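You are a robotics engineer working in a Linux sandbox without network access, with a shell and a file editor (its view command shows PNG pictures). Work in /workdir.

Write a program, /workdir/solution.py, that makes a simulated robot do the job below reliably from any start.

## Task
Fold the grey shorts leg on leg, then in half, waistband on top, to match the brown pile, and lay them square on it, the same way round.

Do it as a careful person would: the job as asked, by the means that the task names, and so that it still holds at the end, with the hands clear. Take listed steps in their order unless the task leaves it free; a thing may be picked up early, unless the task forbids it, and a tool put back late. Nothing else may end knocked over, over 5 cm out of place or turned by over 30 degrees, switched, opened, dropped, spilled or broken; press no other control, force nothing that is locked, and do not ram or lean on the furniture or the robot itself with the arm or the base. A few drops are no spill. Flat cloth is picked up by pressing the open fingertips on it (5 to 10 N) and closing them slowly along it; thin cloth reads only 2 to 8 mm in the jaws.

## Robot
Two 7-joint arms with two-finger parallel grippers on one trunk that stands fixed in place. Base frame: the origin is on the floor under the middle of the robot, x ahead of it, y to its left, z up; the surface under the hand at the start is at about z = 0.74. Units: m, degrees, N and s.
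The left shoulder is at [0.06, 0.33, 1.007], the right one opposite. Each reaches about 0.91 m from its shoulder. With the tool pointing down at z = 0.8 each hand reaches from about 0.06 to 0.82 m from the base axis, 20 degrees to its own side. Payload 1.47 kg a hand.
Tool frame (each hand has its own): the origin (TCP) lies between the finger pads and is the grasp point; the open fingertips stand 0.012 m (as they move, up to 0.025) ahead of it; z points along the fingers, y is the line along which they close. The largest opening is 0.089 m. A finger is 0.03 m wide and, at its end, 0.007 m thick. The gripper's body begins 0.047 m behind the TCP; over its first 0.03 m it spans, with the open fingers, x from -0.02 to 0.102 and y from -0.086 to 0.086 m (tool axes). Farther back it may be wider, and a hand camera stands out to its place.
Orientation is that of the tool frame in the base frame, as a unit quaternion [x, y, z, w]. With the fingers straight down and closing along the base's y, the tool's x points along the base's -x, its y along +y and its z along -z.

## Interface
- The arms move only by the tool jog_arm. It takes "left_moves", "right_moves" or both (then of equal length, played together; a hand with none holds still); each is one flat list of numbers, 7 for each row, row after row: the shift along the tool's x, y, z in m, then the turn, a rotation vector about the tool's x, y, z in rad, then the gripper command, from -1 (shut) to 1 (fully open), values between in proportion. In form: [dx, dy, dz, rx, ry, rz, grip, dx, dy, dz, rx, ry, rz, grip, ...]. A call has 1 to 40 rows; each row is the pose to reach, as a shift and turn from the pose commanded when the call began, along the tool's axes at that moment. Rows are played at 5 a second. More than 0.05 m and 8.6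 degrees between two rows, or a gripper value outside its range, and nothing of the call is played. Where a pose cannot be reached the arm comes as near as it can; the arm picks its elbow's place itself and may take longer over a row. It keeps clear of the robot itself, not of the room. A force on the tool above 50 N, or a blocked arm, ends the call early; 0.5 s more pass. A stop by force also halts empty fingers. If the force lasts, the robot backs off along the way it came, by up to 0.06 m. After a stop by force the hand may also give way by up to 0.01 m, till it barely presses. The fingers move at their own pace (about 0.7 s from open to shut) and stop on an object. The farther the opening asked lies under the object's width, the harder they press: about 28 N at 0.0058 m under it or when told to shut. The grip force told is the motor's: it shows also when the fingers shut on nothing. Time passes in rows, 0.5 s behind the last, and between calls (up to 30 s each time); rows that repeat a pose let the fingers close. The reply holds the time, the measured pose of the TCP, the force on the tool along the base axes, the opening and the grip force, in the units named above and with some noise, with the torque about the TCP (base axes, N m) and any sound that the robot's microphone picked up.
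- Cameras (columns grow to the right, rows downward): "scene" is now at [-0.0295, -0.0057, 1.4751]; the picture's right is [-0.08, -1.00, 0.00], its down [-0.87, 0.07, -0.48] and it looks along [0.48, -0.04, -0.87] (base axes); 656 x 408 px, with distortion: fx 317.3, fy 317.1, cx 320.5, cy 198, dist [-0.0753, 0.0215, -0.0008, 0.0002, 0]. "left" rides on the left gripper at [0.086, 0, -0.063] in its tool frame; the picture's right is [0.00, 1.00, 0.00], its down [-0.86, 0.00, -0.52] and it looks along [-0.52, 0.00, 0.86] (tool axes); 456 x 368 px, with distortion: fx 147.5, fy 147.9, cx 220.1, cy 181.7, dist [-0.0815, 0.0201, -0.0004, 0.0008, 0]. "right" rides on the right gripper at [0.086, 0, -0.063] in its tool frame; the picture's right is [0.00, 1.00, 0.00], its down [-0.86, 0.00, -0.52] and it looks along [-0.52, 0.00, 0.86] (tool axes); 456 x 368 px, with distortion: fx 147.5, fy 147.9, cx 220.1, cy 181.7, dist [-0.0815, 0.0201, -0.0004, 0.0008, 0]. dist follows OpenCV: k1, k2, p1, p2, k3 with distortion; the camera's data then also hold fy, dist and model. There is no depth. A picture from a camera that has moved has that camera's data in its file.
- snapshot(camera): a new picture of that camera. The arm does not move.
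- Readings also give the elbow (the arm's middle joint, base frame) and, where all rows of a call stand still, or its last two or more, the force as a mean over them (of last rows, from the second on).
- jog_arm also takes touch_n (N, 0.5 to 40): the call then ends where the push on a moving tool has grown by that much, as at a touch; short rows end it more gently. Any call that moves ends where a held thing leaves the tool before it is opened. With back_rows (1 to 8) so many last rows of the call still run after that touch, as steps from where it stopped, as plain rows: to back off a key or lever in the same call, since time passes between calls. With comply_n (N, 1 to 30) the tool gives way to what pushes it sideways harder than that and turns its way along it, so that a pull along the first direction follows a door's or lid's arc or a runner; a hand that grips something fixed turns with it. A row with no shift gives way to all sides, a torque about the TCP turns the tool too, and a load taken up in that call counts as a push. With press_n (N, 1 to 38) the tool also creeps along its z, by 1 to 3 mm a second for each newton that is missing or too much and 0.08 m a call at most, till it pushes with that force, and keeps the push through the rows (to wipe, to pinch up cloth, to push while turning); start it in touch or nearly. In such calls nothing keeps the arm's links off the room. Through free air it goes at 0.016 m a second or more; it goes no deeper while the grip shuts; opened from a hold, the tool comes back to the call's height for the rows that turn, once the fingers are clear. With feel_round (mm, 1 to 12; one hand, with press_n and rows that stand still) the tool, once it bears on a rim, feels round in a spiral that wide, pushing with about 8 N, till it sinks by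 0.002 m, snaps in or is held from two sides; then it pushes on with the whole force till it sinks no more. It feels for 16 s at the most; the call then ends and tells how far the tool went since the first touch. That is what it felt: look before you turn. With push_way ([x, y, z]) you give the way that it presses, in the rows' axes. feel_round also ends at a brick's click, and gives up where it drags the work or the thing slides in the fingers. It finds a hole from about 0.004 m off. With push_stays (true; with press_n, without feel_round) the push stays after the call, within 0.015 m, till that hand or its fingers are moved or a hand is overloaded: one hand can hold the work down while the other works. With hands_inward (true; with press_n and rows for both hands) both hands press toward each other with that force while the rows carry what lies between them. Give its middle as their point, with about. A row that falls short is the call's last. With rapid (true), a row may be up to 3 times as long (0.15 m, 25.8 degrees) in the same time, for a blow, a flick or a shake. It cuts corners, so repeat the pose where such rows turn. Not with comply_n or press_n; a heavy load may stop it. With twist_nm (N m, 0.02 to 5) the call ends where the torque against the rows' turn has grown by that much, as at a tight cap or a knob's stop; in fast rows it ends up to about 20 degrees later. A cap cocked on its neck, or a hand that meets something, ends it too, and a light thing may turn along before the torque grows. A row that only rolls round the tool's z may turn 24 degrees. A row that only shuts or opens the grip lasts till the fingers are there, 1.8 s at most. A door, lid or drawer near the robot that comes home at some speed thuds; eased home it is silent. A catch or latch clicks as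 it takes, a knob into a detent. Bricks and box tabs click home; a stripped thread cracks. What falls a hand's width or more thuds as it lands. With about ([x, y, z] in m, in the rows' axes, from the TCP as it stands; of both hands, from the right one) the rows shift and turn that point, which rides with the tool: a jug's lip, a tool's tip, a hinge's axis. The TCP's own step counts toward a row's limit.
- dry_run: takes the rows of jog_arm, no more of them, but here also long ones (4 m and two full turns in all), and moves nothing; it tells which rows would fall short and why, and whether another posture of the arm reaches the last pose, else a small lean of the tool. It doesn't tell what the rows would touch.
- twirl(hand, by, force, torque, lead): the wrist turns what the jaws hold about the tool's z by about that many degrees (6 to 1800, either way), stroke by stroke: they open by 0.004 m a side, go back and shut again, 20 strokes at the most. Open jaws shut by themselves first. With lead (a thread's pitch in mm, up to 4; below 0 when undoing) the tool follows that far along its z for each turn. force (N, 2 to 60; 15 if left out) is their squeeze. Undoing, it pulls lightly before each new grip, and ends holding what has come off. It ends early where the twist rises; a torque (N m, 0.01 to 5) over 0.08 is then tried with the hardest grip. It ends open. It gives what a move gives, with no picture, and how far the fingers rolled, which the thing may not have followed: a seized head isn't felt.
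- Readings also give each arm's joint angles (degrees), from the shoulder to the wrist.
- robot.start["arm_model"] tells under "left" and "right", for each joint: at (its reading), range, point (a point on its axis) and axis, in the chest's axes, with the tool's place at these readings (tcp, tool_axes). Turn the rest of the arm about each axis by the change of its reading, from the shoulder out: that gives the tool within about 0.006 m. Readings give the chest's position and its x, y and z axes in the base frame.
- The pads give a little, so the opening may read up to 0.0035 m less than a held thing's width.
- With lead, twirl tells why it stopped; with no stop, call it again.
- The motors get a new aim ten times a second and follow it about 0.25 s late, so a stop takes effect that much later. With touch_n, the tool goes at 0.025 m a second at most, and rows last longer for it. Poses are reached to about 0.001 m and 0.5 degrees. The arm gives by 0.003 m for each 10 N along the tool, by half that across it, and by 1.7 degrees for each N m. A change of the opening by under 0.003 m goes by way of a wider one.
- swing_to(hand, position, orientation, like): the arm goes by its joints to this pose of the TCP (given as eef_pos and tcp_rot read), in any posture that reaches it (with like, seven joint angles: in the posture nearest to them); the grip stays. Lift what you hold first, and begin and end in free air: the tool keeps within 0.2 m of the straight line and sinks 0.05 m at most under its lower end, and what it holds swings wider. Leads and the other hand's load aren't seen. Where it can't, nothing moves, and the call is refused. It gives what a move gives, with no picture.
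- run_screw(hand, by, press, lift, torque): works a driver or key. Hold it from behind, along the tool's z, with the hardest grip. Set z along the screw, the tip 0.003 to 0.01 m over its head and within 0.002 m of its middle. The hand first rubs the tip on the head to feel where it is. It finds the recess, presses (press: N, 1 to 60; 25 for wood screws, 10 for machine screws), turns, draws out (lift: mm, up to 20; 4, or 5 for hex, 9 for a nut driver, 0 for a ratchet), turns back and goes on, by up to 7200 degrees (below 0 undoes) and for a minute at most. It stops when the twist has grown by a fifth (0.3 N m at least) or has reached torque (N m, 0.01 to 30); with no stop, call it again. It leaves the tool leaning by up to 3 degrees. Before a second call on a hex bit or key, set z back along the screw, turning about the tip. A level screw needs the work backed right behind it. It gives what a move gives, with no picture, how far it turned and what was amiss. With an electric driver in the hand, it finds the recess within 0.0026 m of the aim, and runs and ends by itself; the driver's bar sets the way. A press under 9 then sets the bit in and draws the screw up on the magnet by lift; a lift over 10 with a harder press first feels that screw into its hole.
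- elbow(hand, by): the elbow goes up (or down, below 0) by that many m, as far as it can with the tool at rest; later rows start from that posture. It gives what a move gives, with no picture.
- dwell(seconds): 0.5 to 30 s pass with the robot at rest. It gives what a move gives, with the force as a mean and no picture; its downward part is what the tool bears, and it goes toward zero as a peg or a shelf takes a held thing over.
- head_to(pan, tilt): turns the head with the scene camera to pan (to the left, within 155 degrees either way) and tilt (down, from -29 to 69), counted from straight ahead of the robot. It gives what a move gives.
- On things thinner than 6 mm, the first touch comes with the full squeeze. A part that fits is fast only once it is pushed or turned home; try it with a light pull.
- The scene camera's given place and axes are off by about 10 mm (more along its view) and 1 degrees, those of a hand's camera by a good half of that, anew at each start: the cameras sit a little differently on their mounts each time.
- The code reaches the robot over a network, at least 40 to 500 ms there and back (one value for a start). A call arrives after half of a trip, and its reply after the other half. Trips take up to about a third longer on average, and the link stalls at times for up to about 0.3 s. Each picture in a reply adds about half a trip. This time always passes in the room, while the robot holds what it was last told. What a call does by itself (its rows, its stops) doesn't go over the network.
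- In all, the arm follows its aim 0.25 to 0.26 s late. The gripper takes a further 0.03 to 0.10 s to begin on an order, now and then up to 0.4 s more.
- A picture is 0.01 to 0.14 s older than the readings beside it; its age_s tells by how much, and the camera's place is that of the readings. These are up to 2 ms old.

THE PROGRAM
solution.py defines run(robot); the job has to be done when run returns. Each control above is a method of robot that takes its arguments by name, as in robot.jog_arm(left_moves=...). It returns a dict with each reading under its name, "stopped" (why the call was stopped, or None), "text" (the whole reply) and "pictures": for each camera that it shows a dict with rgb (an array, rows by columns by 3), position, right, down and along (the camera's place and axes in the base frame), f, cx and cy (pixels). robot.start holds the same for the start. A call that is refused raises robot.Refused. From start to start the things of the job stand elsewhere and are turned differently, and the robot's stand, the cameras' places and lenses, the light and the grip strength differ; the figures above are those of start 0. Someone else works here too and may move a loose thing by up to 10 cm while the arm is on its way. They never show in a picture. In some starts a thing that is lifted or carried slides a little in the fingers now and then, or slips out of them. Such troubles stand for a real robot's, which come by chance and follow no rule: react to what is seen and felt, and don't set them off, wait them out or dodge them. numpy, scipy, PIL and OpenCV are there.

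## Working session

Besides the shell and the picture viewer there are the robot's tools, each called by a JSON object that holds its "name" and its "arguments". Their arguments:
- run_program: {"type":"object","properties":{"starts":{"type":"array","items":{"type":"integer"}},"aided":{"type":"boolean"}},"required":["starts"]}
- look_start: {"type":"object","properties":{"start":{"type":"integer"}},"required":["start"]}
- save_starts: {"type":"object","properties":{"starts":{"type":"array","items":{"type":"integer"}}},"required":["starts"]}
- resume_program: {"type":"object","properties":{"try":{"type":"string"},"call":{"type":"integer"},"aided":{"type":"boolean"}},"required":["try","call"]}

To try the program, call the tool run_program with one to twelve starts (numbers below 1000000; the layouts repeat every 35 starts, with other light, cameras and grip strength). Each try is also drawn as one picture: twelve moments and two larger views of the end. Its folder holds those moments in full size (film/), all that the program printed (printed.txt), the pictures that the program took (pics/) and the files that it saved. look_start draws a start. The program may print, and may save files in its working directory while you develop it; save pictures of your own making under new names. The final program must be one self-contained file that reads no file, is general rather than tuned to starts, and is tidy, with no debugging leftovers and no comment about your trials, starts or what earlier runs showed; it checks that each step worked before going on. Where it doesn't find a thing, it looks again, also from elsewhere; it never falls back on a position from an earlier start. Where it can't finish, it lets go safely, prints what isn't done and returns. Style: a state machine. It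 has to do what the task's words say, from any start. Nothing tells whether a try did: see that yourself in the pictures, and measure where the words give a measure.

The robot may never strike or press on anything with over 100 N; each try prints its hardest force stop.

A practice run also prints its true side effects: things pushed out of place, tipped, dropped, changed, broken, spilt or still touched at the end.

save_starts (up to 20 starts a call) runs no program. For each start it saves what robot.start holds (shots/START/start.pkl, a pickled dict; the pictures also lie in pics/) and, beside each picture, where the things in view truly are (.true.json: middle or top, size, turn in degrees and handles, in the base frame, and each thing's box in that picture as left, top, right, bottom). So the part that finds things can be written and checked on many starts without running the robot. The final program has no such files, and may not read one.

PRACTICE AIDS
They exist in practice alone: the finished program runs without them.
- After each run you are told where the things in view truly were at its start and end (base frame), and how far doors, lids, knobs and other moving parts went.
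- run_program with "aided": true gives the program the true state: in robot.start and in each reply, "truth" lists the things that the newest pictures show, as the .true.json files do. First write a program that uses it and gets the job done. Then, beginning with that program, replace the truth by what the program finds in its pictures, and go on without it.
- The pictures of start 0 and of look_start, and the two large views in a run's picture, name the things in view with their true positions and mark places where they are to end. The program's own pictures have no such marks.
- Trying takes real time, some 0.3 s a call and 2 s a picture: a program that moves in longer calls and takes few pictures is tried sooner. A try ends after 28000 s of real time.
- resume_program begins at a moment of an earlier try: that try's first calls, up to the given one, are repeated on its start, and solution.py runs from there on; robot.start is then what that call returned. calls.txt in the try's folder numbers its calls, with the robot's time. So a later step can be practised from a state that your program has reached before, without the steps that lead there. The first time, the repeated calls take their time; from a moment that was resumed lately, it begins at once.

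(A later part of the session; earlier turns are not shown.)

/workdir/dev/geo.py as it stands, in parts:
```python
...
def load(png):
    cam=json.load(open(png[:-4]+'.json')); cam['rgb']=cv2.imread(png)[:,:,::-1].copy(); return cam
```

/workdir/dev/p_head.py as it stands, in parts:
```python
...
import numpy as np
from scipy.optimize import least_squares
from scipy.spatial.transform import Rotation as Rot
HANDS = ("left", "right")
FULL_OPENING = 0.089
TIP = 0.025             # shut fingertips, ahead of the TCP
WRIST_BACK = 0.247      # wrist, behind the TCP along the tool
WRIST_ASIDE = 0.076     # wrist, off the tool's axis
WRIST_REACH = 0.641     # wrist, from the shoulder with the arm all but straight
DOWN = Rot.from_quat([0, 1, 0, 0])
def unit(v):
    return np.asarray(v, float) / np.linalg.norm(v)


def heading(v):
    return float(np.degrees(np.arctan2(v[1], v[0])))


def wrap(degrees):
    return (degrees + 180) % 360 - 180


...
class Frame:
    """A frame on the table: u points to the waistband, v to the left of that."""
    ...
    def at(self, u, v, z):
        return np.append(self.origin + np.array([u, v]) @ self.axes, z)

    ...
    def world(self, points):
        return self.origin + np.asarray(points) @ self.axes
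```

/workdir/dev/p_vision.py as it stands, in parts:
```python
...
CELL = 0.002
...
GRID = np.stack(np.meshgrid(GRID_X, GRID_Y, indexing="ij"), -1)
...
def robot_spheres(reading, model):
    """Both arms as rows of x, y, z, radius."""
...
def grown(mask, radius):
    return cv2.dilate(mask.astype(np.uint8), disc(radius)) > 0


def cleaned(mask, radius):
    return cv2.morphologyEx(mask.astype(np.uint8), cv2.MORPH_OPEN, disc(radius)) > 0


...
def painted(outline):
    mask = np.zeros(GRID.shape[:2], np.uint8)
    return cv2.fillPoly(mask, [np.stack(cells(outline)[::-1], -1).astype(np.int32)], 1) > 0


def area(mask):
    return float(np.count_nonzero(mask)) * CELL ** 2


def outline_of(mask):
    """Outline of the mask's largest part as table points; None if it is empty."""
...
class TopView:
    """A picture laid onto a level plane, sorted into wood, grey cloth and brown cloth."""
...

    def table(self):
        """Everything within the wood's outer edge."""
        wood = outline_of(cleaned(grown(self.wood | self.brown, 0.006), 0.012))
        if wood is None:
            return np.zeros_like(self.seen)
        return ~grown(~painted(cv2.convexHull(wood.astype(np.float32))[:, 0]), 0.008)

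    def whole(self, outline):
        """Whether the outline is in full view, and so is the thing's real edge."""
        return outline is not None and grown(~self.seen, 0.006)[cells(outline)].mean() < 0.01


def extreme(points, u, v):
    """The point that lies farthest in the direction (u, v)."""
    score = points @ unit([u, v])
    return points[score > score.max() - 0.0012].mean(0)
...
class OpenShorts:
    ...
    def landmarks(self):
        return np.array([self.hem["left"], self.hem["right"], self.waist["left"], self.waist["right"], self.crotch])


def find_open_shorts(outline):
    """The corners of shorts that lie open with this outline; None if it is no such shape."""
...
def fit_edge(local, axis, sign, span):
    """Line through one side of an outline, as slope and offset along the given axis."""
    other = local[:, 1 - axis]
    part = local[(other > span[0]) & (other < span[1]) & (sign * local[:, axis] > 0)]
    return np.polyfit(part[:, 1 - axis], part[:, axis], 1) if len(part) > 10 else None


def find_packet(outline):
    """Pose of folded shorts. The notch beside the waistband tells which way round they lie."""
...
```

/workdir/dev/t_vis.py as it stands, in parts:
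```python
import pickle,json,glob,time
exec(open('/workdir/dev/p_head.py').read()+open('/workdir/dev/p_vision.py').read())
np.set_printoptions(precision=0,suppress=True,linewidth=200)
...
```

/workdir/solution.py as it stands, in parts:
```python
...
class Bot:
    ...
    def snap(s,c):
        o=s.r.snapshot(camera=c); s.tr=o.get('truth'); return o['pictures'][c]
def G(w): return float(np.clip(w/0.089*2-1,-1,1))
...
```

View /workdir/out/o.png

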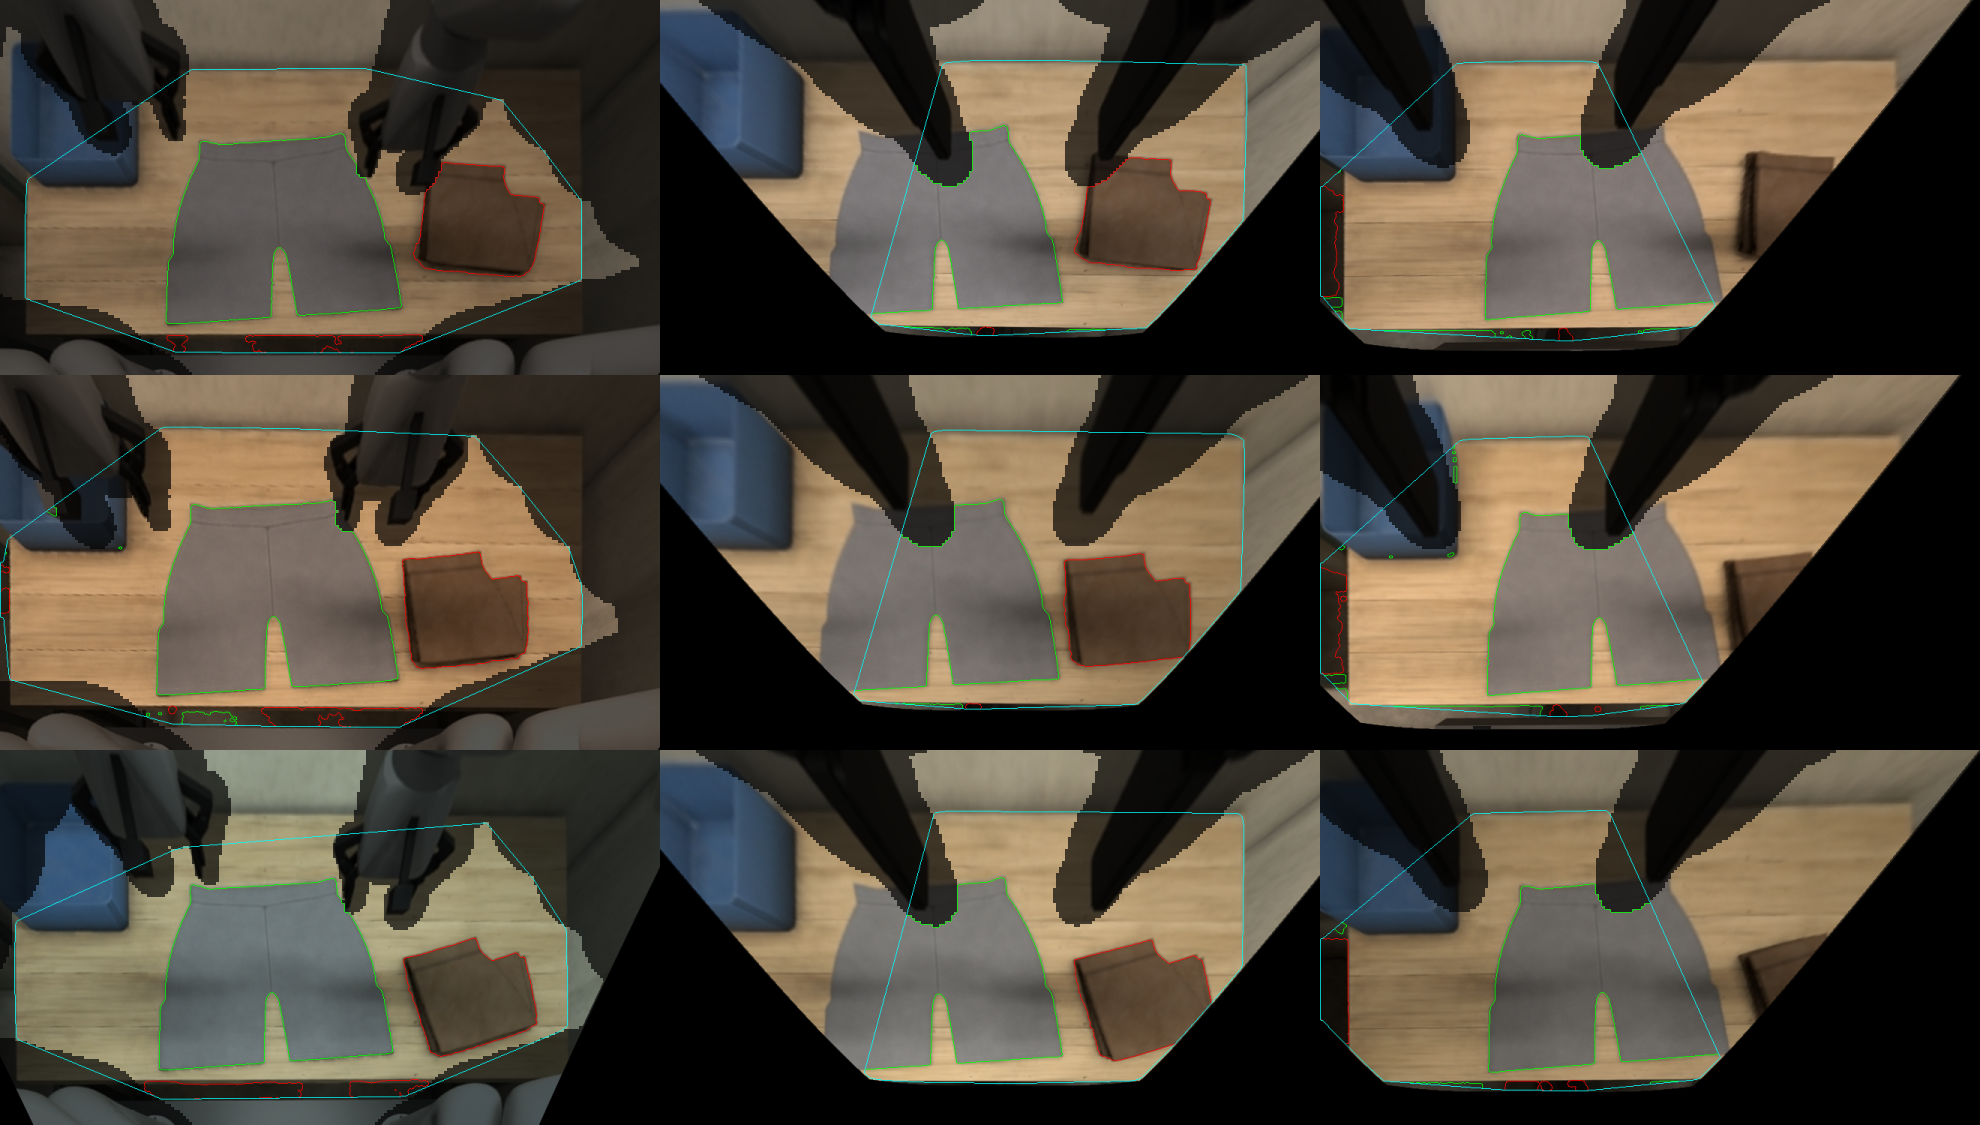

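```bash
cd /workdir; python3 - <<'E'
s=open('dev/p_vision.py').read()
a=s.index("    def table(self):"); b=s.index("    def whole(self, outline):")
s=s[:a]+'''    def table(self):
        """The table top: the rectangle round the wood."""
        count, labels, stats, _ = cv2.connectedComponentsWithStats(self.wood.astype(np.uint8))
        large = [k for k in range(1, count) if stats[k, cv2.CC_STAT_AREA] * CELL ** 2 > 0.01]
        if not large:
            return np.zeros_like(self.seen)
        box = cv2.boxPoints(cv2.minAreaRect(GRID[np.isin(labels, large)].astype(np.float32)))
        return ~grown(~painted(box), 0.008)

    def changed(self, mask, outline, margin=0.006):
        """Whether the mask departs from the outline by more than a thin rim, where it can be seen."""
        expected = painted(outline)
        return area(cleaned((mask ^ expected) & self.seen & grown(expected, 0.05), margin)) > 0.0012

'''+s[b:]
s+='''
def remounted(picture, mount):
    """The picture with its camera shifted and turned on its mount."""
    axes = np.array([picture[k] for k in ("right", "down", "along")])
    right, down, along = Rot.from_rotvec(mount[3:]).as_matrix().T @ axes
    return {**picture, "position": picture["position"] + mount[:3] @ axes, "right": right, "down": down, "along": along}


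def reprojected(points, seen_by, placed_by, z):
    """Where points come to lie on the plane when the camera that saw them is taken to stand otherwise."""
    before, after = (np.array([p[k] for k in ("right", "down", "along")]) for p in (seen_by, placed_by))
    rays = (points - seen_by["position"]) @ before.T @ after
    return placed_by["position"] + rays * ((z - placed_by["position"][2]) / rays[:, 2:])


def calibrate(moments):
    """How the three cameras sit on their mounts, from the shorts' edge seen by all at the same moments."""
    pairs = []
    for views in moments:
        scene = views["scene"]
        outline = outline_of(scene.grey & scene.table())
        if outline is None:
            continue
        shorts = painted(outline)
        field = (distance_transform_edt(~shorts) - distance_transform_edt(shorts)) * CELL
        for hand in HANDS:
            view = views[hand]
            count, labels = cv2.connectedComponents(view.grey.astype(np.uint8))
            grey = np.isin(labels, [k for k in range(1, count) if area((labels == k) & shorts) > 0.005])
            edge = (grey & grown(~grey, CELL)) & ~grown(~view.seen, 0.01) & ~grown(~scene.seen, 0.035)
            edge &= (np.abs(field) < 0.05) & (np.linalg.norm(GRID - view.picture["position"][:2], axis=-1) < 0.5)
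            points = np.c_[GRID[edge], np.full(edge.sum(), view.z)][::4]
            if len(points) > 20:
                pairs.append((hand, view, scene, points, gaussian_filter(field, 1.5)))
    names = ("scene",) + HANDS
    spread = np.concatenate([np.array([0.008, 0.008, 0.012, 0.015, 0.015, 0.015]) * k for k in (1, 0.55, 0.55)])

    def misfit(x):
        mounts, parts = dict(zip(names, (x * spread).reshape(3, 6))), [x / 2]
        for hand, view, scene, points, field in pairs:
            true = reprojected(points, view.picture, remounted(view.picture, mounts[hand]), view.z)
            drawn = reprojected(true, remounted(scene.picture, mounts["scene"]), scene.picture, scene.z)
            parts.append(map_coordinates(field, ((drawn[:, :2] - GRID[0, 0]) / CELL).T, order=1, mode="nearest") / 0.004)
        return np.concatenate(parts)

    rough = least_squares(misfit, np.zeros(18), loss="soft_l1", max_nfev=30).x
    fine = least_squares(misfit, rough, loss="cauchy", max_nfev=30).x
    return dict(zip(names, (fine * spread).reshape(3, 6)))


@dataclass
class HalfShorts:
    """Shorts folded leg on leg; the frame's origin is where the fold meets the waist."""
    frame: Frame
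    outline: np.ndarray
    length: float

    def edges(self, u):
        """v of the left and of the right edge at this u."""
        local = self.frame.local(self.outline)
        near = local[np.abs(local[:, 0] - u) < 0.012, 1]
        middle = (near.max() + near.min()) / 2
        return float(np.median(near[near > middle])), float(np.median(near[near < middle]))


def find_half_shorts(outline, open_shorts):
    """Pose of shorts folded leg on leg; None unless the outline is that of their right half."""
    if outline is None:
        return None
    open_local = open_shorts.frame.local(open_shorts.outline)
    full_length = np.ptp(open_local[:, 0])
    frame = Frame(outline.mean(0), open_shorts.frame.yaw)
    for _ in range(3):
        local = frame.local(outline)
        far = local[:, 0].max()
        seam = fit_edge(local, 1, 1, (far - 0.55 * full_length, far - 0.03))
        if seam is None:
            return None
        frame = Frame(frame.origin, frame.yaw + np.degrees(np.arctan(seam[0])))
    local, left = frame.local(outline), seam[1]
    middle = local[(local[:, 1] < left - 0.04) & (local[:, 1] > left - 0.14), 0]
    if not (middle > 0).any() or not (middle < 0).any():
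        return None
    far, near = np.median(middle[middle > 0]), np.median(middle[middle < 0])
    half = HalfShorts(Frame(frame.world([far, left]), frame.yaw), outline, far - near)
    right_half = open_local[open_local[:, 1] < 0] - [np.median(open_local[(np.abs(open_local[:, 1]) < 0.12) & (open_local[:, 0] > 0.8 * full_length), 0]), 0.004]
    expected = painted(cv2.convexHull(half.frame.world(right_half).astype(np.float32))[:, 0])
    return half if area(cleaned(expected ^ painted(outline), 0.018)) < 0.002 else None

'''
open('dev/p_vision.py','w').write(s)
h=open('dev/p_head.py').read()
h=h.replace("from scipy.optimize","from scipy.ndimage import distance_transform_edt, gaussian_filter, map_coordinates\nfrom scipy.optimize")
open('dev/p_head.py','w').write(h)
E
cat > dev/p_motion.py <<'E'

# ---------------------------------------------------------------- moving

class Trouble(Exception):
    """A step did not work."""


class LostHold(Trouble):
    """The cloth has left the fingers of these hands."""

    def __init__(self, hands):
        super().__init__("the cloth slipped from the " + " and the ".join(hands) + " hand")
        self.hands = hands


@dataclass
class Pose:
    tip: np.ndarray     # of the shut fingers
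    rot: Rot

    @property
    def tcp(self):
        return self.tip - self.rot.apply([0, 0, TIP])

    def shifted(self, by):
        return Pose(self.tip + by, self.rot)

    def toward(self, other, share):
        turn = Rot.from_rotvec((self.rot.inv() * other.rot).as_rotvec() * share)
        return Pose(self.tip + (other.tip - self.tip) * share, self.rot * turn)


def leaning(lean, toward):
    """Direction of fingers that lean from straight down toward a heading."""
    lean, toward = np.radians([lean, toward])
    return np.array([np.sin(lean) * np.cos(toward), np.sin(lean) * np.sin(toward), -np.cos(lean)])


def facing(camera, direction):
    """Tool orientation: fingers down with the camera toward a heading, then tipped into the direction."""
    axis = np.cross([0, 0, -1], direction)
    tip_over = Rot.from_rotvec(axis / max(np.linalg.norm(axis), 1e-9) * np.arccos(np.clip(-direction[2], -1, 1)))
    return tip_over * Rot.from_euler("z", camera + 180, degrees=True) * DOWN


def grip_command(opening):
    return float(np.clip(2 * opening / FULL_OPENING - 1, -1, 1))


def tip_lag(opening):
    """How far the open fingertips stand behind the shut ones."""
    return 0.013 * (opening / FULL_OPENING) ** 2.5


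class Arms:
    def __init__(self, robot):
        self.robot, self.reading, self.model = robot, robot.start, robot.start["arm_model"]
        self.opening = {h: self.reading[h + "_opening"] for h in HANDS}
        self.shoulder = {h: np.add(self.reading["chest position"], self.model[h]["point"][0]) for h in HANDS}
        self.holding = set()

    def pose(self, hand):
        rot = Rot.from_quat(self.reading[hand + "_tcp_rot"])
        return Pose(self.reading[hand + "_eef_pos"] + rot.apply([0, 0, TIP]), rot)

    def has_cloth(self, hand):
        return self.reading[hand + "_opening"] > 0.0012

    # reach

    def stretch(self, hand, tip, direction):
        """By how much the arm is too short for this pose (below 0: to spare)."""
        wrist = tip - direction * (TIP + WRIST_BACK) - self.shoulder[hand]
        along = wrist @ direction
        return np.hypot(along, np.linalg.norm(wrist - along * direction) - WRIST_ASIDE) - WRIST_REACH

    def farthest_direction(self, hand, tip):
        line = tip - self.shoulder[hand]
        rise = np.degrees(np.arcsin(unit(line)[2]))
        return leaning(90 + rise - np.degrees(np.arctan(WRIST_ASIDE / (TIP + WRIST_BACK))), heading(line))

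    def shortfall(self, hand, tip):
        return self.stretch(hand, tip, self.farthest_direction(hand, tip))

    def aim(self, hand, tip, camera, lean=0.0, toward=0.0):
        """The pose asked for, leaned away from the shoulder as far as the reach requires."""
        tip = tip - unit(tip - self.shoulder[hand]) * max(self.shortfall(hand, tip), 0)
        wanted, farthest = leaning(lean, toward), self.farthest_direction(hand, tip)
        for share in np.linspace(0, 1, 101):
            direction = unit(wanted + (farthest - wanted) * share)
            if self.stretch(hand, tip, direction) < -0.012 * (1 - share):
                break
        return Pose(tip, facing(camera, direction))

    def level_jaws(self, hand, tip, camera):
        """A pose within reach that has both fingertips at the same height, as near upright as can be."""
        options = [(lean, turn) for lean in range(-20, 51, 2) for turn in range(-45, 46, 5)]
        for lean, turn in sorted(options, key=lambda o: abs(o[0]) + 0.7 * abs(o[1])):
            direction = leaning(lean, camera + turn)
            if self.stretch(hand, tip, direction) < -0.003:
                return Pose(tip, facing(camera + turn, direction))
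        raise Trouble(f"the cloth is out of the {hand} hand's reach")

    # motion

    def play(self, rows, **options):
        """Run rows of (pose, opening), one list for each hand that moves."""
        count = len(next(iter(rows.values())))
        for first in range(0, count, 40):
            moves = {}
            for hand, part in rows.items():
                now, numbers = self.pose(hand), []
                for pose, opening in part[first:first + 40]:
                    numbers += [*now.rot.inv().apply(pose.tcp - now.tcp), *(now.rot.inv() * pose.rot).as_rotvec(), grip_command(opening)]
                    self.opening[hand] = opening
                moves[hand + "_moves"] = [float(n) for n in numbers]
            self.reading = self.robot.jog_arm(**moves, **options)
            lost = [h for h in HANDS if h in self.holding and not self.has_cloth(h)]
            if lost:
                self.holding -= set(lost)
                raise LostHold(lost)
            if self.reading["stopped"]:
                if "touch_n" in options:
                    return
                raise Trouble(self.reading["stopped"])

    def move(self, ways, speed=0.2, opening=None, rest=0, **options):
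        """Take each hand through its poses (as many for one as for the other), easing in and out."""
        ways = {h: [self.pose(h)] + (way if isinstance(way, list) else [way]) for h, way in ways.items()}
        legs = np.max([[max(np.linalg.norm(b.tcp - a.tcp) / (speed / 5), (a.rot.inv() * b.rot).magnitude() / np.radians(7.5), 1e-3)
                        for a, b in zip(way, way[1:])] for way in ways.values()], 0)
        marks = np.append(0, np.cumsum(legs))
        pace = np.ones(int(np.ceil(marks[-1])) + 1)
        pace[[0, -1]] = 0.5
        places = np.interp(np.cumsum(pace) / pace.sum() * marks[-1], marks, np.arange(len(marks)))
        places = np.append(places, [places[-1]] * rest)
        index = np.minimum(places.astype(int), len(legs) - 1)
        self.play({h: [(way[i].toward(way[i + 1], place - i), self.opening[h] if opening is None or h in self.holding else opening)
                       for i, place in zip(index, places)] for h, way in ways.items()}, **options)

    def swing(self, hand, pose):
        """Go to a pose in free air with the elbow up and the wrist in the middle of its range."""
        try:
            self.reading = self.robot.swing_to(hand=hand, position=pose.tcp.tolist(), orientation=pose.rot.as_quat().tolist(),
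                                               like=[10.0, 0.0, 0.0, 90.0, 0.0, 90.0, 0.0])
        except self.robot.Refused:
            self.move({hand: pose})

    def touch(self, hands, lowest, force=3):
        """Lower the hands together till one of them feels what is under it."""
        drop = min(self.pose(h).tip[2] for h in hands) - lowest
        self.move({h: self.pose(h).shifted([0, 0, -drop]) for h in hands}, speed=0.05, touch_n=force)
        if not self.reading["stopped"]:
            raise Trouble("there is nothing under the fingers")

    def pinch(self, drifts, force=7):
        """Press the open fingertips on the cloth and shut them slowly, each hand drifting by its vector meanwhile."""
        rows = {}
        for hand, drift in drifts.items():
            pose, start = self.pose(hand), self.opening[hand]
            rows[hand] = [(pose, start)] * 4 + [(pose.shifted(drift * share), start * (1 - share)) for share in np.linspace(0.1, 1, 10)]
            rows[hand].append(rows[hand][-1])
        down = self.pose(next(iter(drifts))).rot.inv().apply([0, 0, -1])
        self.play(rows, press_n=force, **({"push_way": down.tolist()} if down[2] < 0.99 else {}))
        empty = [h for h in drifts if not self.has_cloth(h)]
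        self.holding |= set(drifts) - set(empty)
        if empty:
            raise Trouble("the pinch caught no cloth")

    def let_go(self, hands, opening=0.035):
        self.holding -= set(hands)
        self.play({h: [(self.pose(h), opening)] * 2 for h in hands})

E
cat > dev/p_job.py <<'E'

# ---------------------------------------------------------------- the job

BITE = 0.038            # cloth gathered at a corner
END_INSET = 0.022       # of the fingers' middle from the hem and from the waist
RIDGE = 0.06            # cloth gathered along the cross fold
SIDE_INSET = 0.022      # of the fingers' middle from the cross fold's ends
LOOP = 0.01             # length that the cross fold takes up


class Job:
    """Each state is a method that returns the next one; None ends the job."""

    def __init__(self, robot):
        self.robot, self.arms = robot, Arms(robot)
        self.table_z = 0.74
        self.mounts = {name: np.zeros(6) for name in ("scene",) + HANDS}
        self.table = self.open = self.half = self.pile = None
        self.done = False

    def run(self):
        state, troubles = self.prepare, 0
        while state:
            print(state.__name__)
            try:
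                state = state()
            except (Trouble, self.robot.Refused) as trouble:
                print("  trouble:", trouble)
                troubles += 1
                self.withdraw()
                state = self.survey if troubles < 4 else None
        print("done" if self.done else "not done")

    # looking

    def view(self, camera, z=None, picture=None, reading=None):
        picture = picture or self.robot.snapshot(camera=camera)["pictures"][camera]
        spheres = robot_spheres(reading or self.arms.reading, self.arms.model)
        return TopView(remounted(picture, self.mounts[camera]), spheres, self.table_z + 0.005 if z is None else z)

    def parking(self, hand):
        return Pose(np.array([0.52, 0.27 if hand == "left" else -0.27, 1.08]), facing(0, leaning(0, 0)))

    def park(self):
        self.arms.move({h: self.parking(h) for h in HANDS}, opening=FULL_OPENING)

    def withdraw(self):
        """Let go and lift both hands clear."""
        arms = self.arms
        if arms.holding:
            arms.let_go(list(arms.holding))
        arms.move({h: arms.aim(h, arms.pose(h).tip + [0, 0, 0.08], heading(arms.pose(h).rot.apply([1, 0, 0]))) for h in HANDS})

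    def look_down(self, place, yaw, z):
        """Picture from the right hand's camera, straight above a place."""
        rot = facing(yaw, leaning(11, yaw))
        eye = np.append(place, z + 0.38)
        self.arms.move({"right": Pose(eye + rot.apply([-0.086, 0, 0.063 + TIP]), rot)}, opening=FULL_OPENING, rest=1)
        return self.view("right", z)

    # states

    def prepare(self):
        """Take up the looking posture and find out how the cameras sit."""
        start = self.robot.start
        moments = [{name: self.view(name, picture=start["pictures"][name], reading=start) for name in self.mounts}]
        self.arms.reading = self.robot.head_to(pan=-8, tilt=58)
        for hand in HANDS:
            self.arms.swing(hand, self.parking(hand))
        moments.append({name: self.view(name) for name in self.mounts})
        self.mounts = calibrate(moments)
        self.table = self.view("scene", self.table_z).table()
        return self.survey

    def survey(self):
        """See how the shorts lie and go on from there."""
        self.park()
        view = self.view("scene")
        outline = outline_of(view.grey & self.table)
        self.pile_outline = outline_of(view.brown & self.table)
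        shorts = find_open_shorts(outline)
        if shorts:
            self.open = shorts
            return self.take_hem
        self.half = self.open and find_half_shorts(outline, self.open)
        if self.half:
            return self.measure_pile
        print("  the shorts are neither open nor folded leg on leg")
        return None

    def take_corner(self, hand, corner, inward):
        """Gather the side edge next to a corner; inward is +1 at the hem and -1 at the waist."""
        arms, frame = self.arms, self.open.frame
        u = frame.local(corner)[0] + inward * END_INSET
        local = frame.local(self.open.outline)
        edge = local[np.abs(local[:, 0] - u) < 0.004, 1].max()
        opening = BITE + 0.012
        pose = arms.level_jaws(hand, frame.at(u, edge - BITE + opening / 2, self.table_z + 0.015), frame.yaw)
        over = arms.aim(hand, pose.tip + [0, 0, 0.09], frame.yaw)
        arms.move({hand: [over.shifted([0, 0, 0.06]), over]}, opening=opening)
        arms.move({hand: pose.shifted([0, 0, 0.015])}, speed=0.15)
        view = self.view(hand)
        near = np.linalg.norm(GRID - corner, axis=-1) < 0.12
        view.seen &= near
        if view.changed(view.grey & self.table, self.open.outline):
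            raise Trouble("the shorts have been moved")
        arms.touch([hand], self.table_z - 0.02)
        touched = arms.pose(hand).tip[2] + tip_lag(opening)
        across = pose.rot.apply([0, 1, 0])
        arms.pinch({hand: -across * np.sign(across[:2] @ frame.axes[1]) * (opening - 0.006) / 2})
        return touched

    def take_hem(self):
        """The right hand takes the left leg's outer hem corner and leans out of the left arm's way."""
        arms, frame = self.arms, self.open.frame
        arms.move({"left": arms.aim("left", np.array([0.38, 0.66, 1.05]), 0),
                   "right": arms.aim("right", np.append(frame.origin + [0.06, 0], self.table_z + 0.2), frame.yaw)})
        self.take_corner("right", self.open.hem["left"], 1)
        u, v = frame.local(arms.pose("right").tip)
        arms.move({"right": arms.aim("right", frame.at(u, v - 0.004, self.table_z + 0.035), frame.yaw, 40, frame.yaw + 90)}, speed=0.1)
        return self.take_waist

    def take_waist(self):
        arms = self.arms
        arms.move({"left": arms.aim("left", np.append(self.open.waist["left"] + [-0.1, 0.2], 1.03), self.open.frame.yaw)})
        self.take_corner("left", self.open.waist["left"], -1)
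        return self.fold_legs

    def fold_legs(self):
        """Carry both corners over in an arc and lay them on the other leg's."""
        arms, shorts, frame = self.arms, self.open, self.open.frame
        ways = {}
        for hand, corner, inward, short in (("right", shorts.hem["right"], 1, 0.022), ("left", shorts.waist["right"], -1, 0.008)):
            start = frame.local(arms.pose(hand).tip)
            end = frame.local(corner) + [inward * (END_INSET + 0.003), BITE + short]
            ways[hand] = []
            for share in np.linspace(0.1, 1, 10):
                u, v = start + (end - start) * (1 - np.cos(np.pi * share)) / 2
                z = self.table_z + 0.015 + 0.012 * share + 0.8 * start[1] * np.sin(np.pi * share)
                if hand == "right":
                    ways[hand].append(arms.aim(hand, frame.at(u, v, z), frame.yaw, 40 - 8 * share, frame.yaw + 90))
                else:
                    ways[hand].append(arms.aim(hand, frame.at(u, v, z), frame.yaw - 15 * share))
        arms.move(ways, speed=0.15)
        arms.let_go(HANDS)
        outward = -frame.axes[1]
        arms.move({"left": arms.aim("left", arms.pose("left").tip + [0, 0, 0.09], frame.yaw - 15),
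                   "right": arms.pose("right").shifted([*(0.04 * outward), 0.09])}, speed=0.12)
        arms.move({"left": self.parking("left")})
        return self.smooth

    def smooth(self):
        """Brush the top leg's outer edge outward, so that it does not stay turned back."""
        arms, frame = self.arms, self.open.frame
        local = frame.local(self.open.outline)
        length = frame.local(self.open.waist["right"])[0]
        z = self.table_z + 0.0135
        way = []
        for u in (0.5 * length, 0.24 * length, 0.74 * length, 0.04 * length, 0.95 * length):
            edge = local[np.abs(local[:, 0] - u) < 0.004, 1].min()
            stroke = [arms.aim("right", frame.at(u, edge + inset, z), frame.yaw) for inset in (0.11, 0.05, 0.0)]
            stroke = [p.shifted([0, 0, 0.015 * abs(p.rot.apply([1, 0, 0])[2])]) for p in stroke]
            arms.move({"right": [stroke[0].shifted([0, 0, 0.04]), stroke[0]]}, opening=0)
            arms.move({"right": stroke[1:] + [stroke[-1].shifted([0, 0, 0.045])]}, speed=0.08)
        return self.survey

    def measure_pile(self):
        """Feel how high the pile is and see from above how it lies."""
        arms = self.arms
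        if self.pile_outline is None:
            raise Trouble("the pile is not in view")
        middle = self.pile_outline.mean(0)
        arms.move({"right": [arms.aim("right", np.append(middle, self.table_z + z), 0) for z in (0.25, 0.07)]}, opening=0)
        arms.touch(["right"], self.table_z, force=2)
        self.pile_z = arms.pose("right").tip[2]
        view = self.look_down(middle, 0, self.pile_z - 0.004)
        outline = outline_of(view.brown & self.table)
        self.pile = find_packet(outline) if view.whole(outline) else None
        if not self.pile:
            raise Trouble("the pile is not in view")
        return self.take_middle

    def take_middle(self):
        """Pinch both ends of the line for the cross fold."""
        arms, half, frame = self.arms, self.half, self.half.frame
        self.top_length = (half.length / 2 + self.pile.length) / 2
        u = -self.top_length - LOOP
        left, right = half.edges(u)
        places = {"left": left - SIDE_INSET, "right": right + SIDE_INSET}
        poses = {h: arms.level_jaws(h, frame.at(u, places[h], self.table_z + 0.03), frame.yaw - 90) for h in HANDS}
        arms.move({h: [poses[h].shifted([0, 0, 0.13]), poses[h]] for h in HANDS}, opening=RIDGE)
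        view = self.view("scene")
        if view.changed(view.grey & self.table, half.outline):
            raise Trouble("the shorts have been moved")
        arms.touch(HANDS, self.table_z - 0.02)
        arms.pinch({h: np.zeros(3) for h in HANDS})
        local = frame.local(half.outline)
        middle = (local[:, 1].max() + local[:, 1].min()) / 2
        self.grips = {h: places[h] - middle for h in HANDS}
        return self.lift

    def holding_poses(self, frame, u, z, lean):
        """Both hands on the cross fold, at this u of the frame; moved to the left as far as the left arm's reach requires."""
        aside = next((s for s in np.arange(0, 0.15, 0.002) if self.arms.shortfall("left", frame.at(u, self.grips["left"] + s, z)) <= 0), 0.15)
        return {h: self.arms.aim(h, frame.at(u, self.grips[h] + aside, z), frame.yaw - 90, lean, frame.yaw) for h in HANDS}

    def lift(self):
        """Raise the fold line, so that waist and legs hang together."""
        arms = self.arms
        z = self.pile_z + self.top_length + 0.05
        arms.move({h: arms.aim(h, np.append(arms.pose(h).tip[:2], z), self.half.frame.yaw - 90) for h in HANDS}, speed=0.12)
        view = self.view("scene")
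        return self.carry

    def carry(self):
        arms, pile = self.arms, self.pile
        goal = self.holding_poses(pile.frame, self.top_length / 2 - 0.025, self.pile_z + self.top_length + 0.05, 30)
        ways = {}
        for hand in HANDS:
            start = arms.pose(hand)
            ways[hand] = [arms.aim(hand, start.tip + (goal[hand].tip - start.tip) * share,
                                   self.half.frame.yaw - 90 + wrap(pile.frame.yaw - self.half.frame.yaw) * share, 30 * share, pile.frame.yaw)
                          for share in np.linspace(0.1, 1, 10)]
        arms.move(ways, speed=0.15, rest=3)
        view = self.view("scene", self.pile_z - 0.004)
        return self.lay

    def lay(self):
        """Set the waistband down at the pile's far edge and draw the fold down to its near edge."""
        arms, pile, length = self.arms, self.pile, self.top_length
        far, near = length / 2 - 0.025, -length / 2 + 0.012
        steps = [self.holding_poses(pile.frame, far + (near - far) * share, self.pile_z + 0.02 + (length - 0.015) * (1 - share), 30 + 20 * share)
                 for share in np.linspace(0, 1, 11)]
        arms.move({h: [step[h] for step in steps] for h in HANDS}, speed=0.1)
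        arms.let_go(HANDS)
        arms.move({h: arms.pose(h).shifted(arms.pose(h).rot.apply([0, 0, -0.07]) + [0, 0, 0.02]) for h in HANDS}, speed=0.12)
        arms.move({"left": arms.aim("left", np.array([0.42, 0.0, 1.0]), -60), "right": arms.pose("right").shifted([0.05, 0, 0.12])})
        return self.inspect

    def inspect(self):
        pile = self.pile
        view = self.look_down(pile.frame.origin, pile.frame.yaw, self.pile_z + 0.008)
        packet = find_packet(outline_of(view.grey & self.table))
        if packet:
            offset, turn = pile.frame.local(packet.frame.origin), wrap(packet.frame.yaw - pile.frame.yaw)
            print(f"  {packet.length:.3f} x {packet.width:.3f} m on a pile of {pile.length:.3f} x {pile.width:.3f} m, "
                  f"{offset[0] * 1000:.0f} mm along, {offset[1] * 1000:.0f} mm across, turned by {turn:.0f} degrees")
            self.done = np.linalg.norm(offset) < 0.03 and abs(turn) < 10
        self.park()
        return None


def run(robot):
    Job(robot).run()
E
cat > dev/p_debug.py <<'E'

# ======== development wrapper ========
import pickle, time, traceback
np.set_printoptions(precision=3,suppress=True,linewidth=200)
class Spy:
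    def __init__(s,r): s._r=r; s.start=r.start; s.Refused=r.Refused; s.n=0; s.log=[]; s.t0=time.time()
    def __getattr__(s,k):
        f=getattr(s._r,k)
        def g(**a):
            o=f(**a); s.n+=1
            if 'left_eef_pos' in o:
                s.log.append((s.n,k,{x:y for x,y in o.items() if x not in('pictures','text')}))
                st=o['stopped']; st='' if not st else ('touch' if 'as much as was asked' in st else 'STOP '+st)
                extra=[l for l in o['text'].split('\n') if not l.startswith(('t:','left_','right_','chest','head','left joints','right joints')) and 'as much as was asked' not in l and l.strip()]
                print(f"   [{s.n}] {k} t={o['t']} "+' | '.join(f"{h[0].upper()} {np.array(o[h+'_eef_pos'])} o={o[h+'_opening']*1000:.1f}/{o[h+'_finger_force']:.0f} F={np.round(o[h+'_contact_force'],0)}" for h in HANDS if h+'_moves' in a or k!='jog_arm'),st,*extra)
            else:
                s.log.append((s.n,k,a))
                print(f"   [{s.n}] {k} {a}")
                t=o.get('truth')
                if t and a.get('camera')=='scene':
                    for x in (t['things'] if isinstance(t,dict) else t):
                        if 'grey' in x['name']: print('       truth',x['centre'],'own',x['own_corners'],'neck',x['neck'],'top',x['top_z'],'open',x['lies_open'])
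            return o
        return g
def dump(job,spy):
    d={k:v for k,v in job.__dict__.items() if k not in('robot','arms')}
    def plain(v):
        if isinstance(v,Rot): return ('Rot',v.as_quat())
        if hasattr(v,'__dataclass_fields__'): return ('DC',type(v).__name__,{k:plain(x) for k,x in v.__dict__.items()})
        if isinstance(v,dict): return {k:plain(x) for k,x in v.items()}
        if isinstance(v,TopView) or callable(v): return None
        return v
    return {'job':plain(d),'holding':set(job.arms.holding),'opening':dict(job.arms.opening),'n':spy.n}
def run(robot):
    spy=Spy(robot); job=Job(spy); states=[]
    for name in [n for n in dir(Job) if n in STATES]:
        def wrapf(f,name=name):
            def g():
                states.append((name,dump(job,spy))); r=f()
                if name=='survey':
                    if job.open: print('    open',job.open.frame,job.open.landmarks.round(3).tolist())
                    if job.half: print('    half',job.half.frame,job.half.length)
                if name=='measure_pile': print('    pile',job.pile.frame,job.pile.length,job.pile.width,job.pile_z)
                return r
            g.__name__=name; return g
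        setattr(job,name,wrapf(getattr(job,name)))
    try: job.run()
    finally:
        pickle.dump({'log':spy.log,'states':states,'model':robot.start['arm_model'],'start':{k:v for k,v in robot.start.items() if k!='pictures'}},open('log.pkl','wb'))
        print('real time',time.time()-spy.t0)
STATES='prepare survey take_hem take_waist fold_legs smooth measure_pile take_middle lift carry lay inspect'.split()
E
cat > dev/build.sh <<'E'
#!/bin/bash
cd /workdir; cat dev/p_head.py dev/p_vision.py dev/p_motion.py dev/p_job.py > dev/clean.py
if [ "$1" == clean ]; then cp dev/clean.py solution.py; else cat dev/clean.py dev/p_debug.py $1 > solution.py; fi
python3 -c "import runpy; runpy.run_path('solution.py')" && echo built; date
E
chmod +x dev/build.sh; dev/build.sh; python3 - <<'E'
import pickle
for i in range(0,35,3):
    s=pickle.load(open(f'/workdir/shots/{i}/start.pkl','rb')); print(i,s['left_eef_pos'],s['left_tcp_rot'],s['left_joint angles'][6],s['right_eef_pos'],s['right_joint angles'][6])
E
```

```text
built
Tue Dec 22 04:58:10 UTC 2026
0 [0.4316, 0.167, 1.0182] [0.0, 1.0, 0.0, 0.0] -153.1 [0.4405, -0.1414, 1.0475] -142.0
3 [0.3673, 0.1357, 1.0769] [0.0, 1.0, 0.0, 0.0] -138.5 [0.4464, -0.1226, 0.9933] -150.4
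6 [0.3889, 0.2505, 1.0495] [-0.001, 1.0, 0.0, 0.001] -134.1 [0.4558, -0.0802, 1.0127] -147.9
9 [0.3946, 0.2419, 1.0829] [0.001, 1.0, 0.001, -0.001] -132.5 [0.451, -0.1037, 1.036] -150.2
12 [0.4217, 0.1905, 1.0363] [0.0, 1.0, 0.0, 0.0] -154.4 [0.4322, -0.1657, 1.032] -140.3
15 [0.465, 0.263, 0.9865] [-0.001, 1.0, 0.0, 0.001] -144.9 [0.4408, -0.1414, 1.0559] -142.0
18 [0.4442, 0.1306, 1.0231] [0.0, 1.0, 0.0, 0.0] -149.7 [0.4876, -0.245, 1.0095] -133.2
21 [0.4094, 0.2157, 1.0596] [-0.001, 1.0, 0.0, 0.0] -156.0 [0.4384, -0.148, 1.0096] -141.5
24 [0.3805, 0.2637, 1.062] [0.0, 1.0, 0.0, 0.0] -142.9 [0.4341, -0.1603, 1.0187] -140.6
27 [0.4649, 0.263, 1.0045] [-0.001, 1.0, 0.0, 0.001] -145.3 [0.4436, -0.1318, 0.9815] -150.4
30 [0.4324, 0.1646, 1.0744] [0.0, 1.0, 0.0, 0.0] -153.0 [0.4312, -0.168, 1.0288] -140.1
33 [0.467, 0.2591, 0.998] [0.0, 1.0, 0.0, 0.001] -145.1 [0.4429, -0.1347, 1.045] -148.8
```

{"name": "run_program", "arguments": {"starts": [25,28], "aided": true}}

```text
start 25: the program ran to its end; ended at 135 s after 57 calls; force stops 0; side effects: none; picture: runs/010_start25/film.png
truly, at the start (base frame, m): grey work shorts middle [0.503, 0.02, 0.743], its own corners (two of the hem, then the upper outer ends) [[0.244, 0.32, 0.746], [0.288, -0.313, 0.746], [0.758, -0.161, 0.747], [0.73, 0.231, 0.751]], the middle of its top edge [0.744, 0.037, 0.742], 100% lying open; folded brown shorts middle [0.472, -0.528, 0.764], turned -107.0 degrees
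truly, at the end (base frame, m): grey work shorts middle [0.509, -0.432, 0.782], its own corners (two of the hem, then the upper outer ends) [[0.454, -0.643, 0.773], [0.534, -0.337, 0.741], [0.653, -0.403, 0.742], [0.596, -0.564, 0.79]], the middle of its top edge [0.643, -0.384, 0.771], 33% lying open; folded brown shorts middle [0.472, -0.528, 0.764], turned -107.0 degrees; folded brown shorts middle [0.479, -0.524, 0.748], turned -110.0 degrees
[0.745, 0.03, 0.757] top 0.77 open 0.52
   [45] jog_arm t=103.2 L [ 0.483 -0.003  0.767] o=60.2/0 F=[0. 1. 1.] | R [ 0.49  -0.239  0.766] o=60.2/0 F=[-0. -0.  2.] touch
   [46] jog_arm t=112.1 L [ 0.485 -0.004  0.771] o=12.0/27 F=[1. 0. 7.] | R [ 0.491 -0.238  0.77 ] o=9.7/26 F=[-2.  0.  7.] 
lift
   [47] jog_arm t=115.8 L [ 0.481 -0.005  1.095] o=11.1/25 F=[ 0. -0. -0.] | R [ 0.49  -0.237  1.097] o=8.4/23 F=[-0.  0. -1.] 
   [48] snapshot {'camera': 'scene'}
       truth [0.481, -0.113, 0.965] own [[0.448, -0.252, 0.899], [0.474, -0.296, 0.876], [0.484, -0.16, 0.809], [0.52, -0.148, 0.833]] neck [0.507, 0.019, 0.831] top 1.093 open 0.08
carry
   [49] jog_arm t=120.8 L [ 0.612 -0.377  1.08 ] o=6.8/13 F=[-1. -2. -1.] | R [ 0.54  -0.615  1.095] o=8.4/22 F=[ 0.  1. -1.] 
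   [50] snapshot {'camera': 'scene'}
       truth [0.617, -0.448, 0.938] own [[0.519, -0.632, 0.89], [0.537, -0.335, 0.741], [0.655, -0.401, 0.766], [0.627, -0.53, 0.839]] neck [0.721, -0.466, 0.87] top 1.09 open 0.13
lay
   [51] jog_arm t=126.6 L [ 0.391 -0.351  0.805] o=6.2/12 F=[ 1. -1.  2.] | R [ 0.314 -0.572  0.806] o=7.9/22 F=[ 0. -1. -1.] 
   [52] jog_arm t=128.6 L [ 0.391 -0.351  0.804] o=34.1/0 F=[ 1. -0.  2.] | R [ 0.314 -0.573  0.806] o=35.1/0 F=[-0.  1. -0.] 
   [53] jog_arm t=130.1 L [ 0.358 -0.341  0.846] o=34.4/0 F=[-1. -0. -0.] | R [ 0.285 -0.564  0.843] o=35.1/0 F=[ 0.  0. -0.]  right hand out of reach, approached as far as the arm can: row 3 (row 3: joint 1 at its end (1 is at the shoulder); short by 0.006 m and 0.0 degrees)
   [54] jog_arm t=131.5 L [ 0.373 -0.257  0.89 ] o=34.4/0 F=[ 0. -0.  0.] | R [ 0.293 -0.564  0.86 ] o=35.1/0 F=[-1. -1.  0.]  right hand out of reach, approached as far as the arm can: row 3 (row 3: joint 1, 7 at its end (1 is at the shoulder); short by 0.013 m and 0.0 degrees)
inspect
   [55] jog_arm t=133.2 R [ 0.306 -0.559  0.883] o=88.9/0 F=[-0.  0.  0.]  right hand out of reach, approached as far as the arm can: row 3 (row 3: joint 1, 7 at its end (1 is at the shoulder); short by 0.022 m and 7.0 degrees)
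   [56] snapshot {'camera': 'right'}
  0.363 x 0.322 m on a pile of 0.276 x 0.306 m, -13 mm along, 55 mm across, turned by 115 degrees
   [57] jog_arm t=134.9 L [ 0.377 -0.241  0.897] o=88.5/0 F=[-0. -1.  1.] | R [ 0.31  -0.554  0.886] o=88.9/0 F=[-1.  1.  0.]  right hand out of reach, approached as far as the arm can: row 1 (row 1: joint 1, 7 at its end (1 is at the shoulder); short by 0.007 m and 1.0 degrees)
not done
real time 588.7037191390991

start 28: the program ran to its end; ended at 149 s after 57 calls; force stops 0; side effects: none; picture: runs/010_start28/film.png
truly, at the start (base frame, m): grey work shorts middle [0.503, 0.12, 0.743], its own corners (two of the hem, then the upper outer ends) [[0.243, 0.42, 0.746], [0.288, -0.213, 0.746], [0.758, -0.061, 0.747], [0.73, 0.331, 0.751]], the middle of its top edge [0.744, 0.137, 0.742], 100% lying open; folded brown shorts middle [0.467, -0.395, 0.764], turned -84.0 degrees; folded brown shorts middle [0.472, -0.388, 0.748], turned -86.0 degrees
truly, at the end (base frame, m): grey work shorts middle [0.497, -0.317, 0.787], its own corners (two of the hem, then the upper outer ends) [[0.501, -0.523, 0.773], [0.523, -0.235, 0.773], [0.58, -0.19, 0.743], [0.616, -0.411, 0.776]], the middle of its top edge [0.605, -0.232, 0.766], 31% lying open; folded brown shorts middle [0.467, -0.395, 0.764], turned -84.0 degrees; folded brown shorts middle [0.472, -0.388, 0.748], turned -86.0 degrees
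.] 
   [42] snapshot {'camera': 'right'}
    pile Frame(origin=array([ 0.468, -0.39 ]), yaw=np.float64(4.956680000040399)) 0.2766322046447929 0.30555379814505956 0.7683000999998
take_middle
   [43] jog_arm t=108.2 L [0.483 0.083 0.794] o=59.6/0 F=[-1. -0. -0.] | R [ 0.494 -0.156  0.797] o=59.6/0 F=[ 0. -0.  0.] 
   [44] snapshot {'camera': 'scene'}
       truth [0.511, -0.029, 0.745] own [[0.285, -0.216, 0.758], [0.29, -0.213, 0.742], [0.757, -0.054, 0.743], [0.745, -0.067, 0.76]] neck [0.742, 0.109, 0.763] top 0.77 open 0.53
   [45] jog_arm t=111.4 L [0.482 0.083 0.767] o=59.6/0 F=[0. 0. 2.] | R [ 0.495 -0.157  0.767] o=59.6/0 F=[1. 1. 1.] touch
   [46] jog_arm t=120.5 L [0.482 0.082 0.77 ] o=8.9/11 F=[-0. -1.  7.] | R [ 0.495 -0.156  0.769] o=6.3/5 F=[-0.  1.  6.] 
lift
   [47] jog_arm t=124.3 L [0.484 0.081 1.096] o=7.7/10 F=[-1. -0. -2.] | R [ 0.496 -0.156  1.099] o=5.0/3 F=[ 0.  0. -1.] 
   [48] snapshot {'camera': 'scene'}
       truth [0.492, 0.015, 0.941] own [[0.465, -0.192, 0.883], [0.458, 0.03, 0.741], [0.478, 0.123, 0.772], [0.549, -0.075, 0.847]] neck [0.551, 0.096, 0.844] top 1.098 open 0.12
carry
   [49] jog_arm t=129.2 L [ 0.547 -0.246  1.098] o=7.0/8 F=[-1. -1. -2.] | R [ 0.567 -0.492  1.097] o=5.0/2 F=[-0.  1. -1.] 
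   [50] snapshot {'camera': 'scene'}
       truth [0.572, -0.31, 0.945] own [[0.536, -0.519, 0.885], [0.523, -0.236, 0.774], [0.565, -0.181, 0.781], [0.619, -0.402, 0.85]] neck [0.633, -0.239, 0.855] top 1.099 open 0.13
lay
   [51] jog_arm t=134.9 L [ 0.403 -0.264  0.892] o=6.6/8 F=[ 0. -1. -0.] | R [ 0.413 -0.504  0.883] o=5.0/2 F=[ 0.  1. -1.]  left hand out of reach, approached as far as the arm can: row 15 (row 15: the arm would meet the other arm; short by 0.014 m and 1.0 degrees)
   [52] jog_arm t=136.6 L [ 0.402 -0.264  0.892] o=34.8/0 F=[-0.  0. -0.] | R [ 0.413 -0.504  0.883] o=34.6/0 F=[0. 1. 0.] 
   [53] jog_arm t=138.6 L [ 0.354 -0.269  0.963] o=34.8/0 F=[ 1. -1. -1.] | R [ 0.365 -0.508  0.955] o=34.6/0 F=[ 1. -1. -1.] 
   [54] jog_arm t=141.4 L [ 0.419 -0.     1.027] o=34.8/0 F=[-0.  0. -1.] | R [ 0.415 -0.508  1.074] o=34.6/0 F=[-0.  0.  0.] 
inspect
   [55] jog_arm t=145.3 R [ 0.398 -0.397  1.077] o=88.7/0 F=[ 0. -0. -1.] 
   [56] snapshot {'camera': 'right'}
  0.260 x 0.380 m on a pile of 0.277 x 0.306 m, 28 mm along, 29 mm across, turned by -3 degrees
   [57] jog_arm t=148.8 L [0.52  0.272 1.103] o=88.4/0 F=[-0.  0.  0.] | R [ 0.518 -0.268  1.103] o=88.7/0 F=[ 0.  1. -0.] 
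not done
real time 618.5601148605347
```

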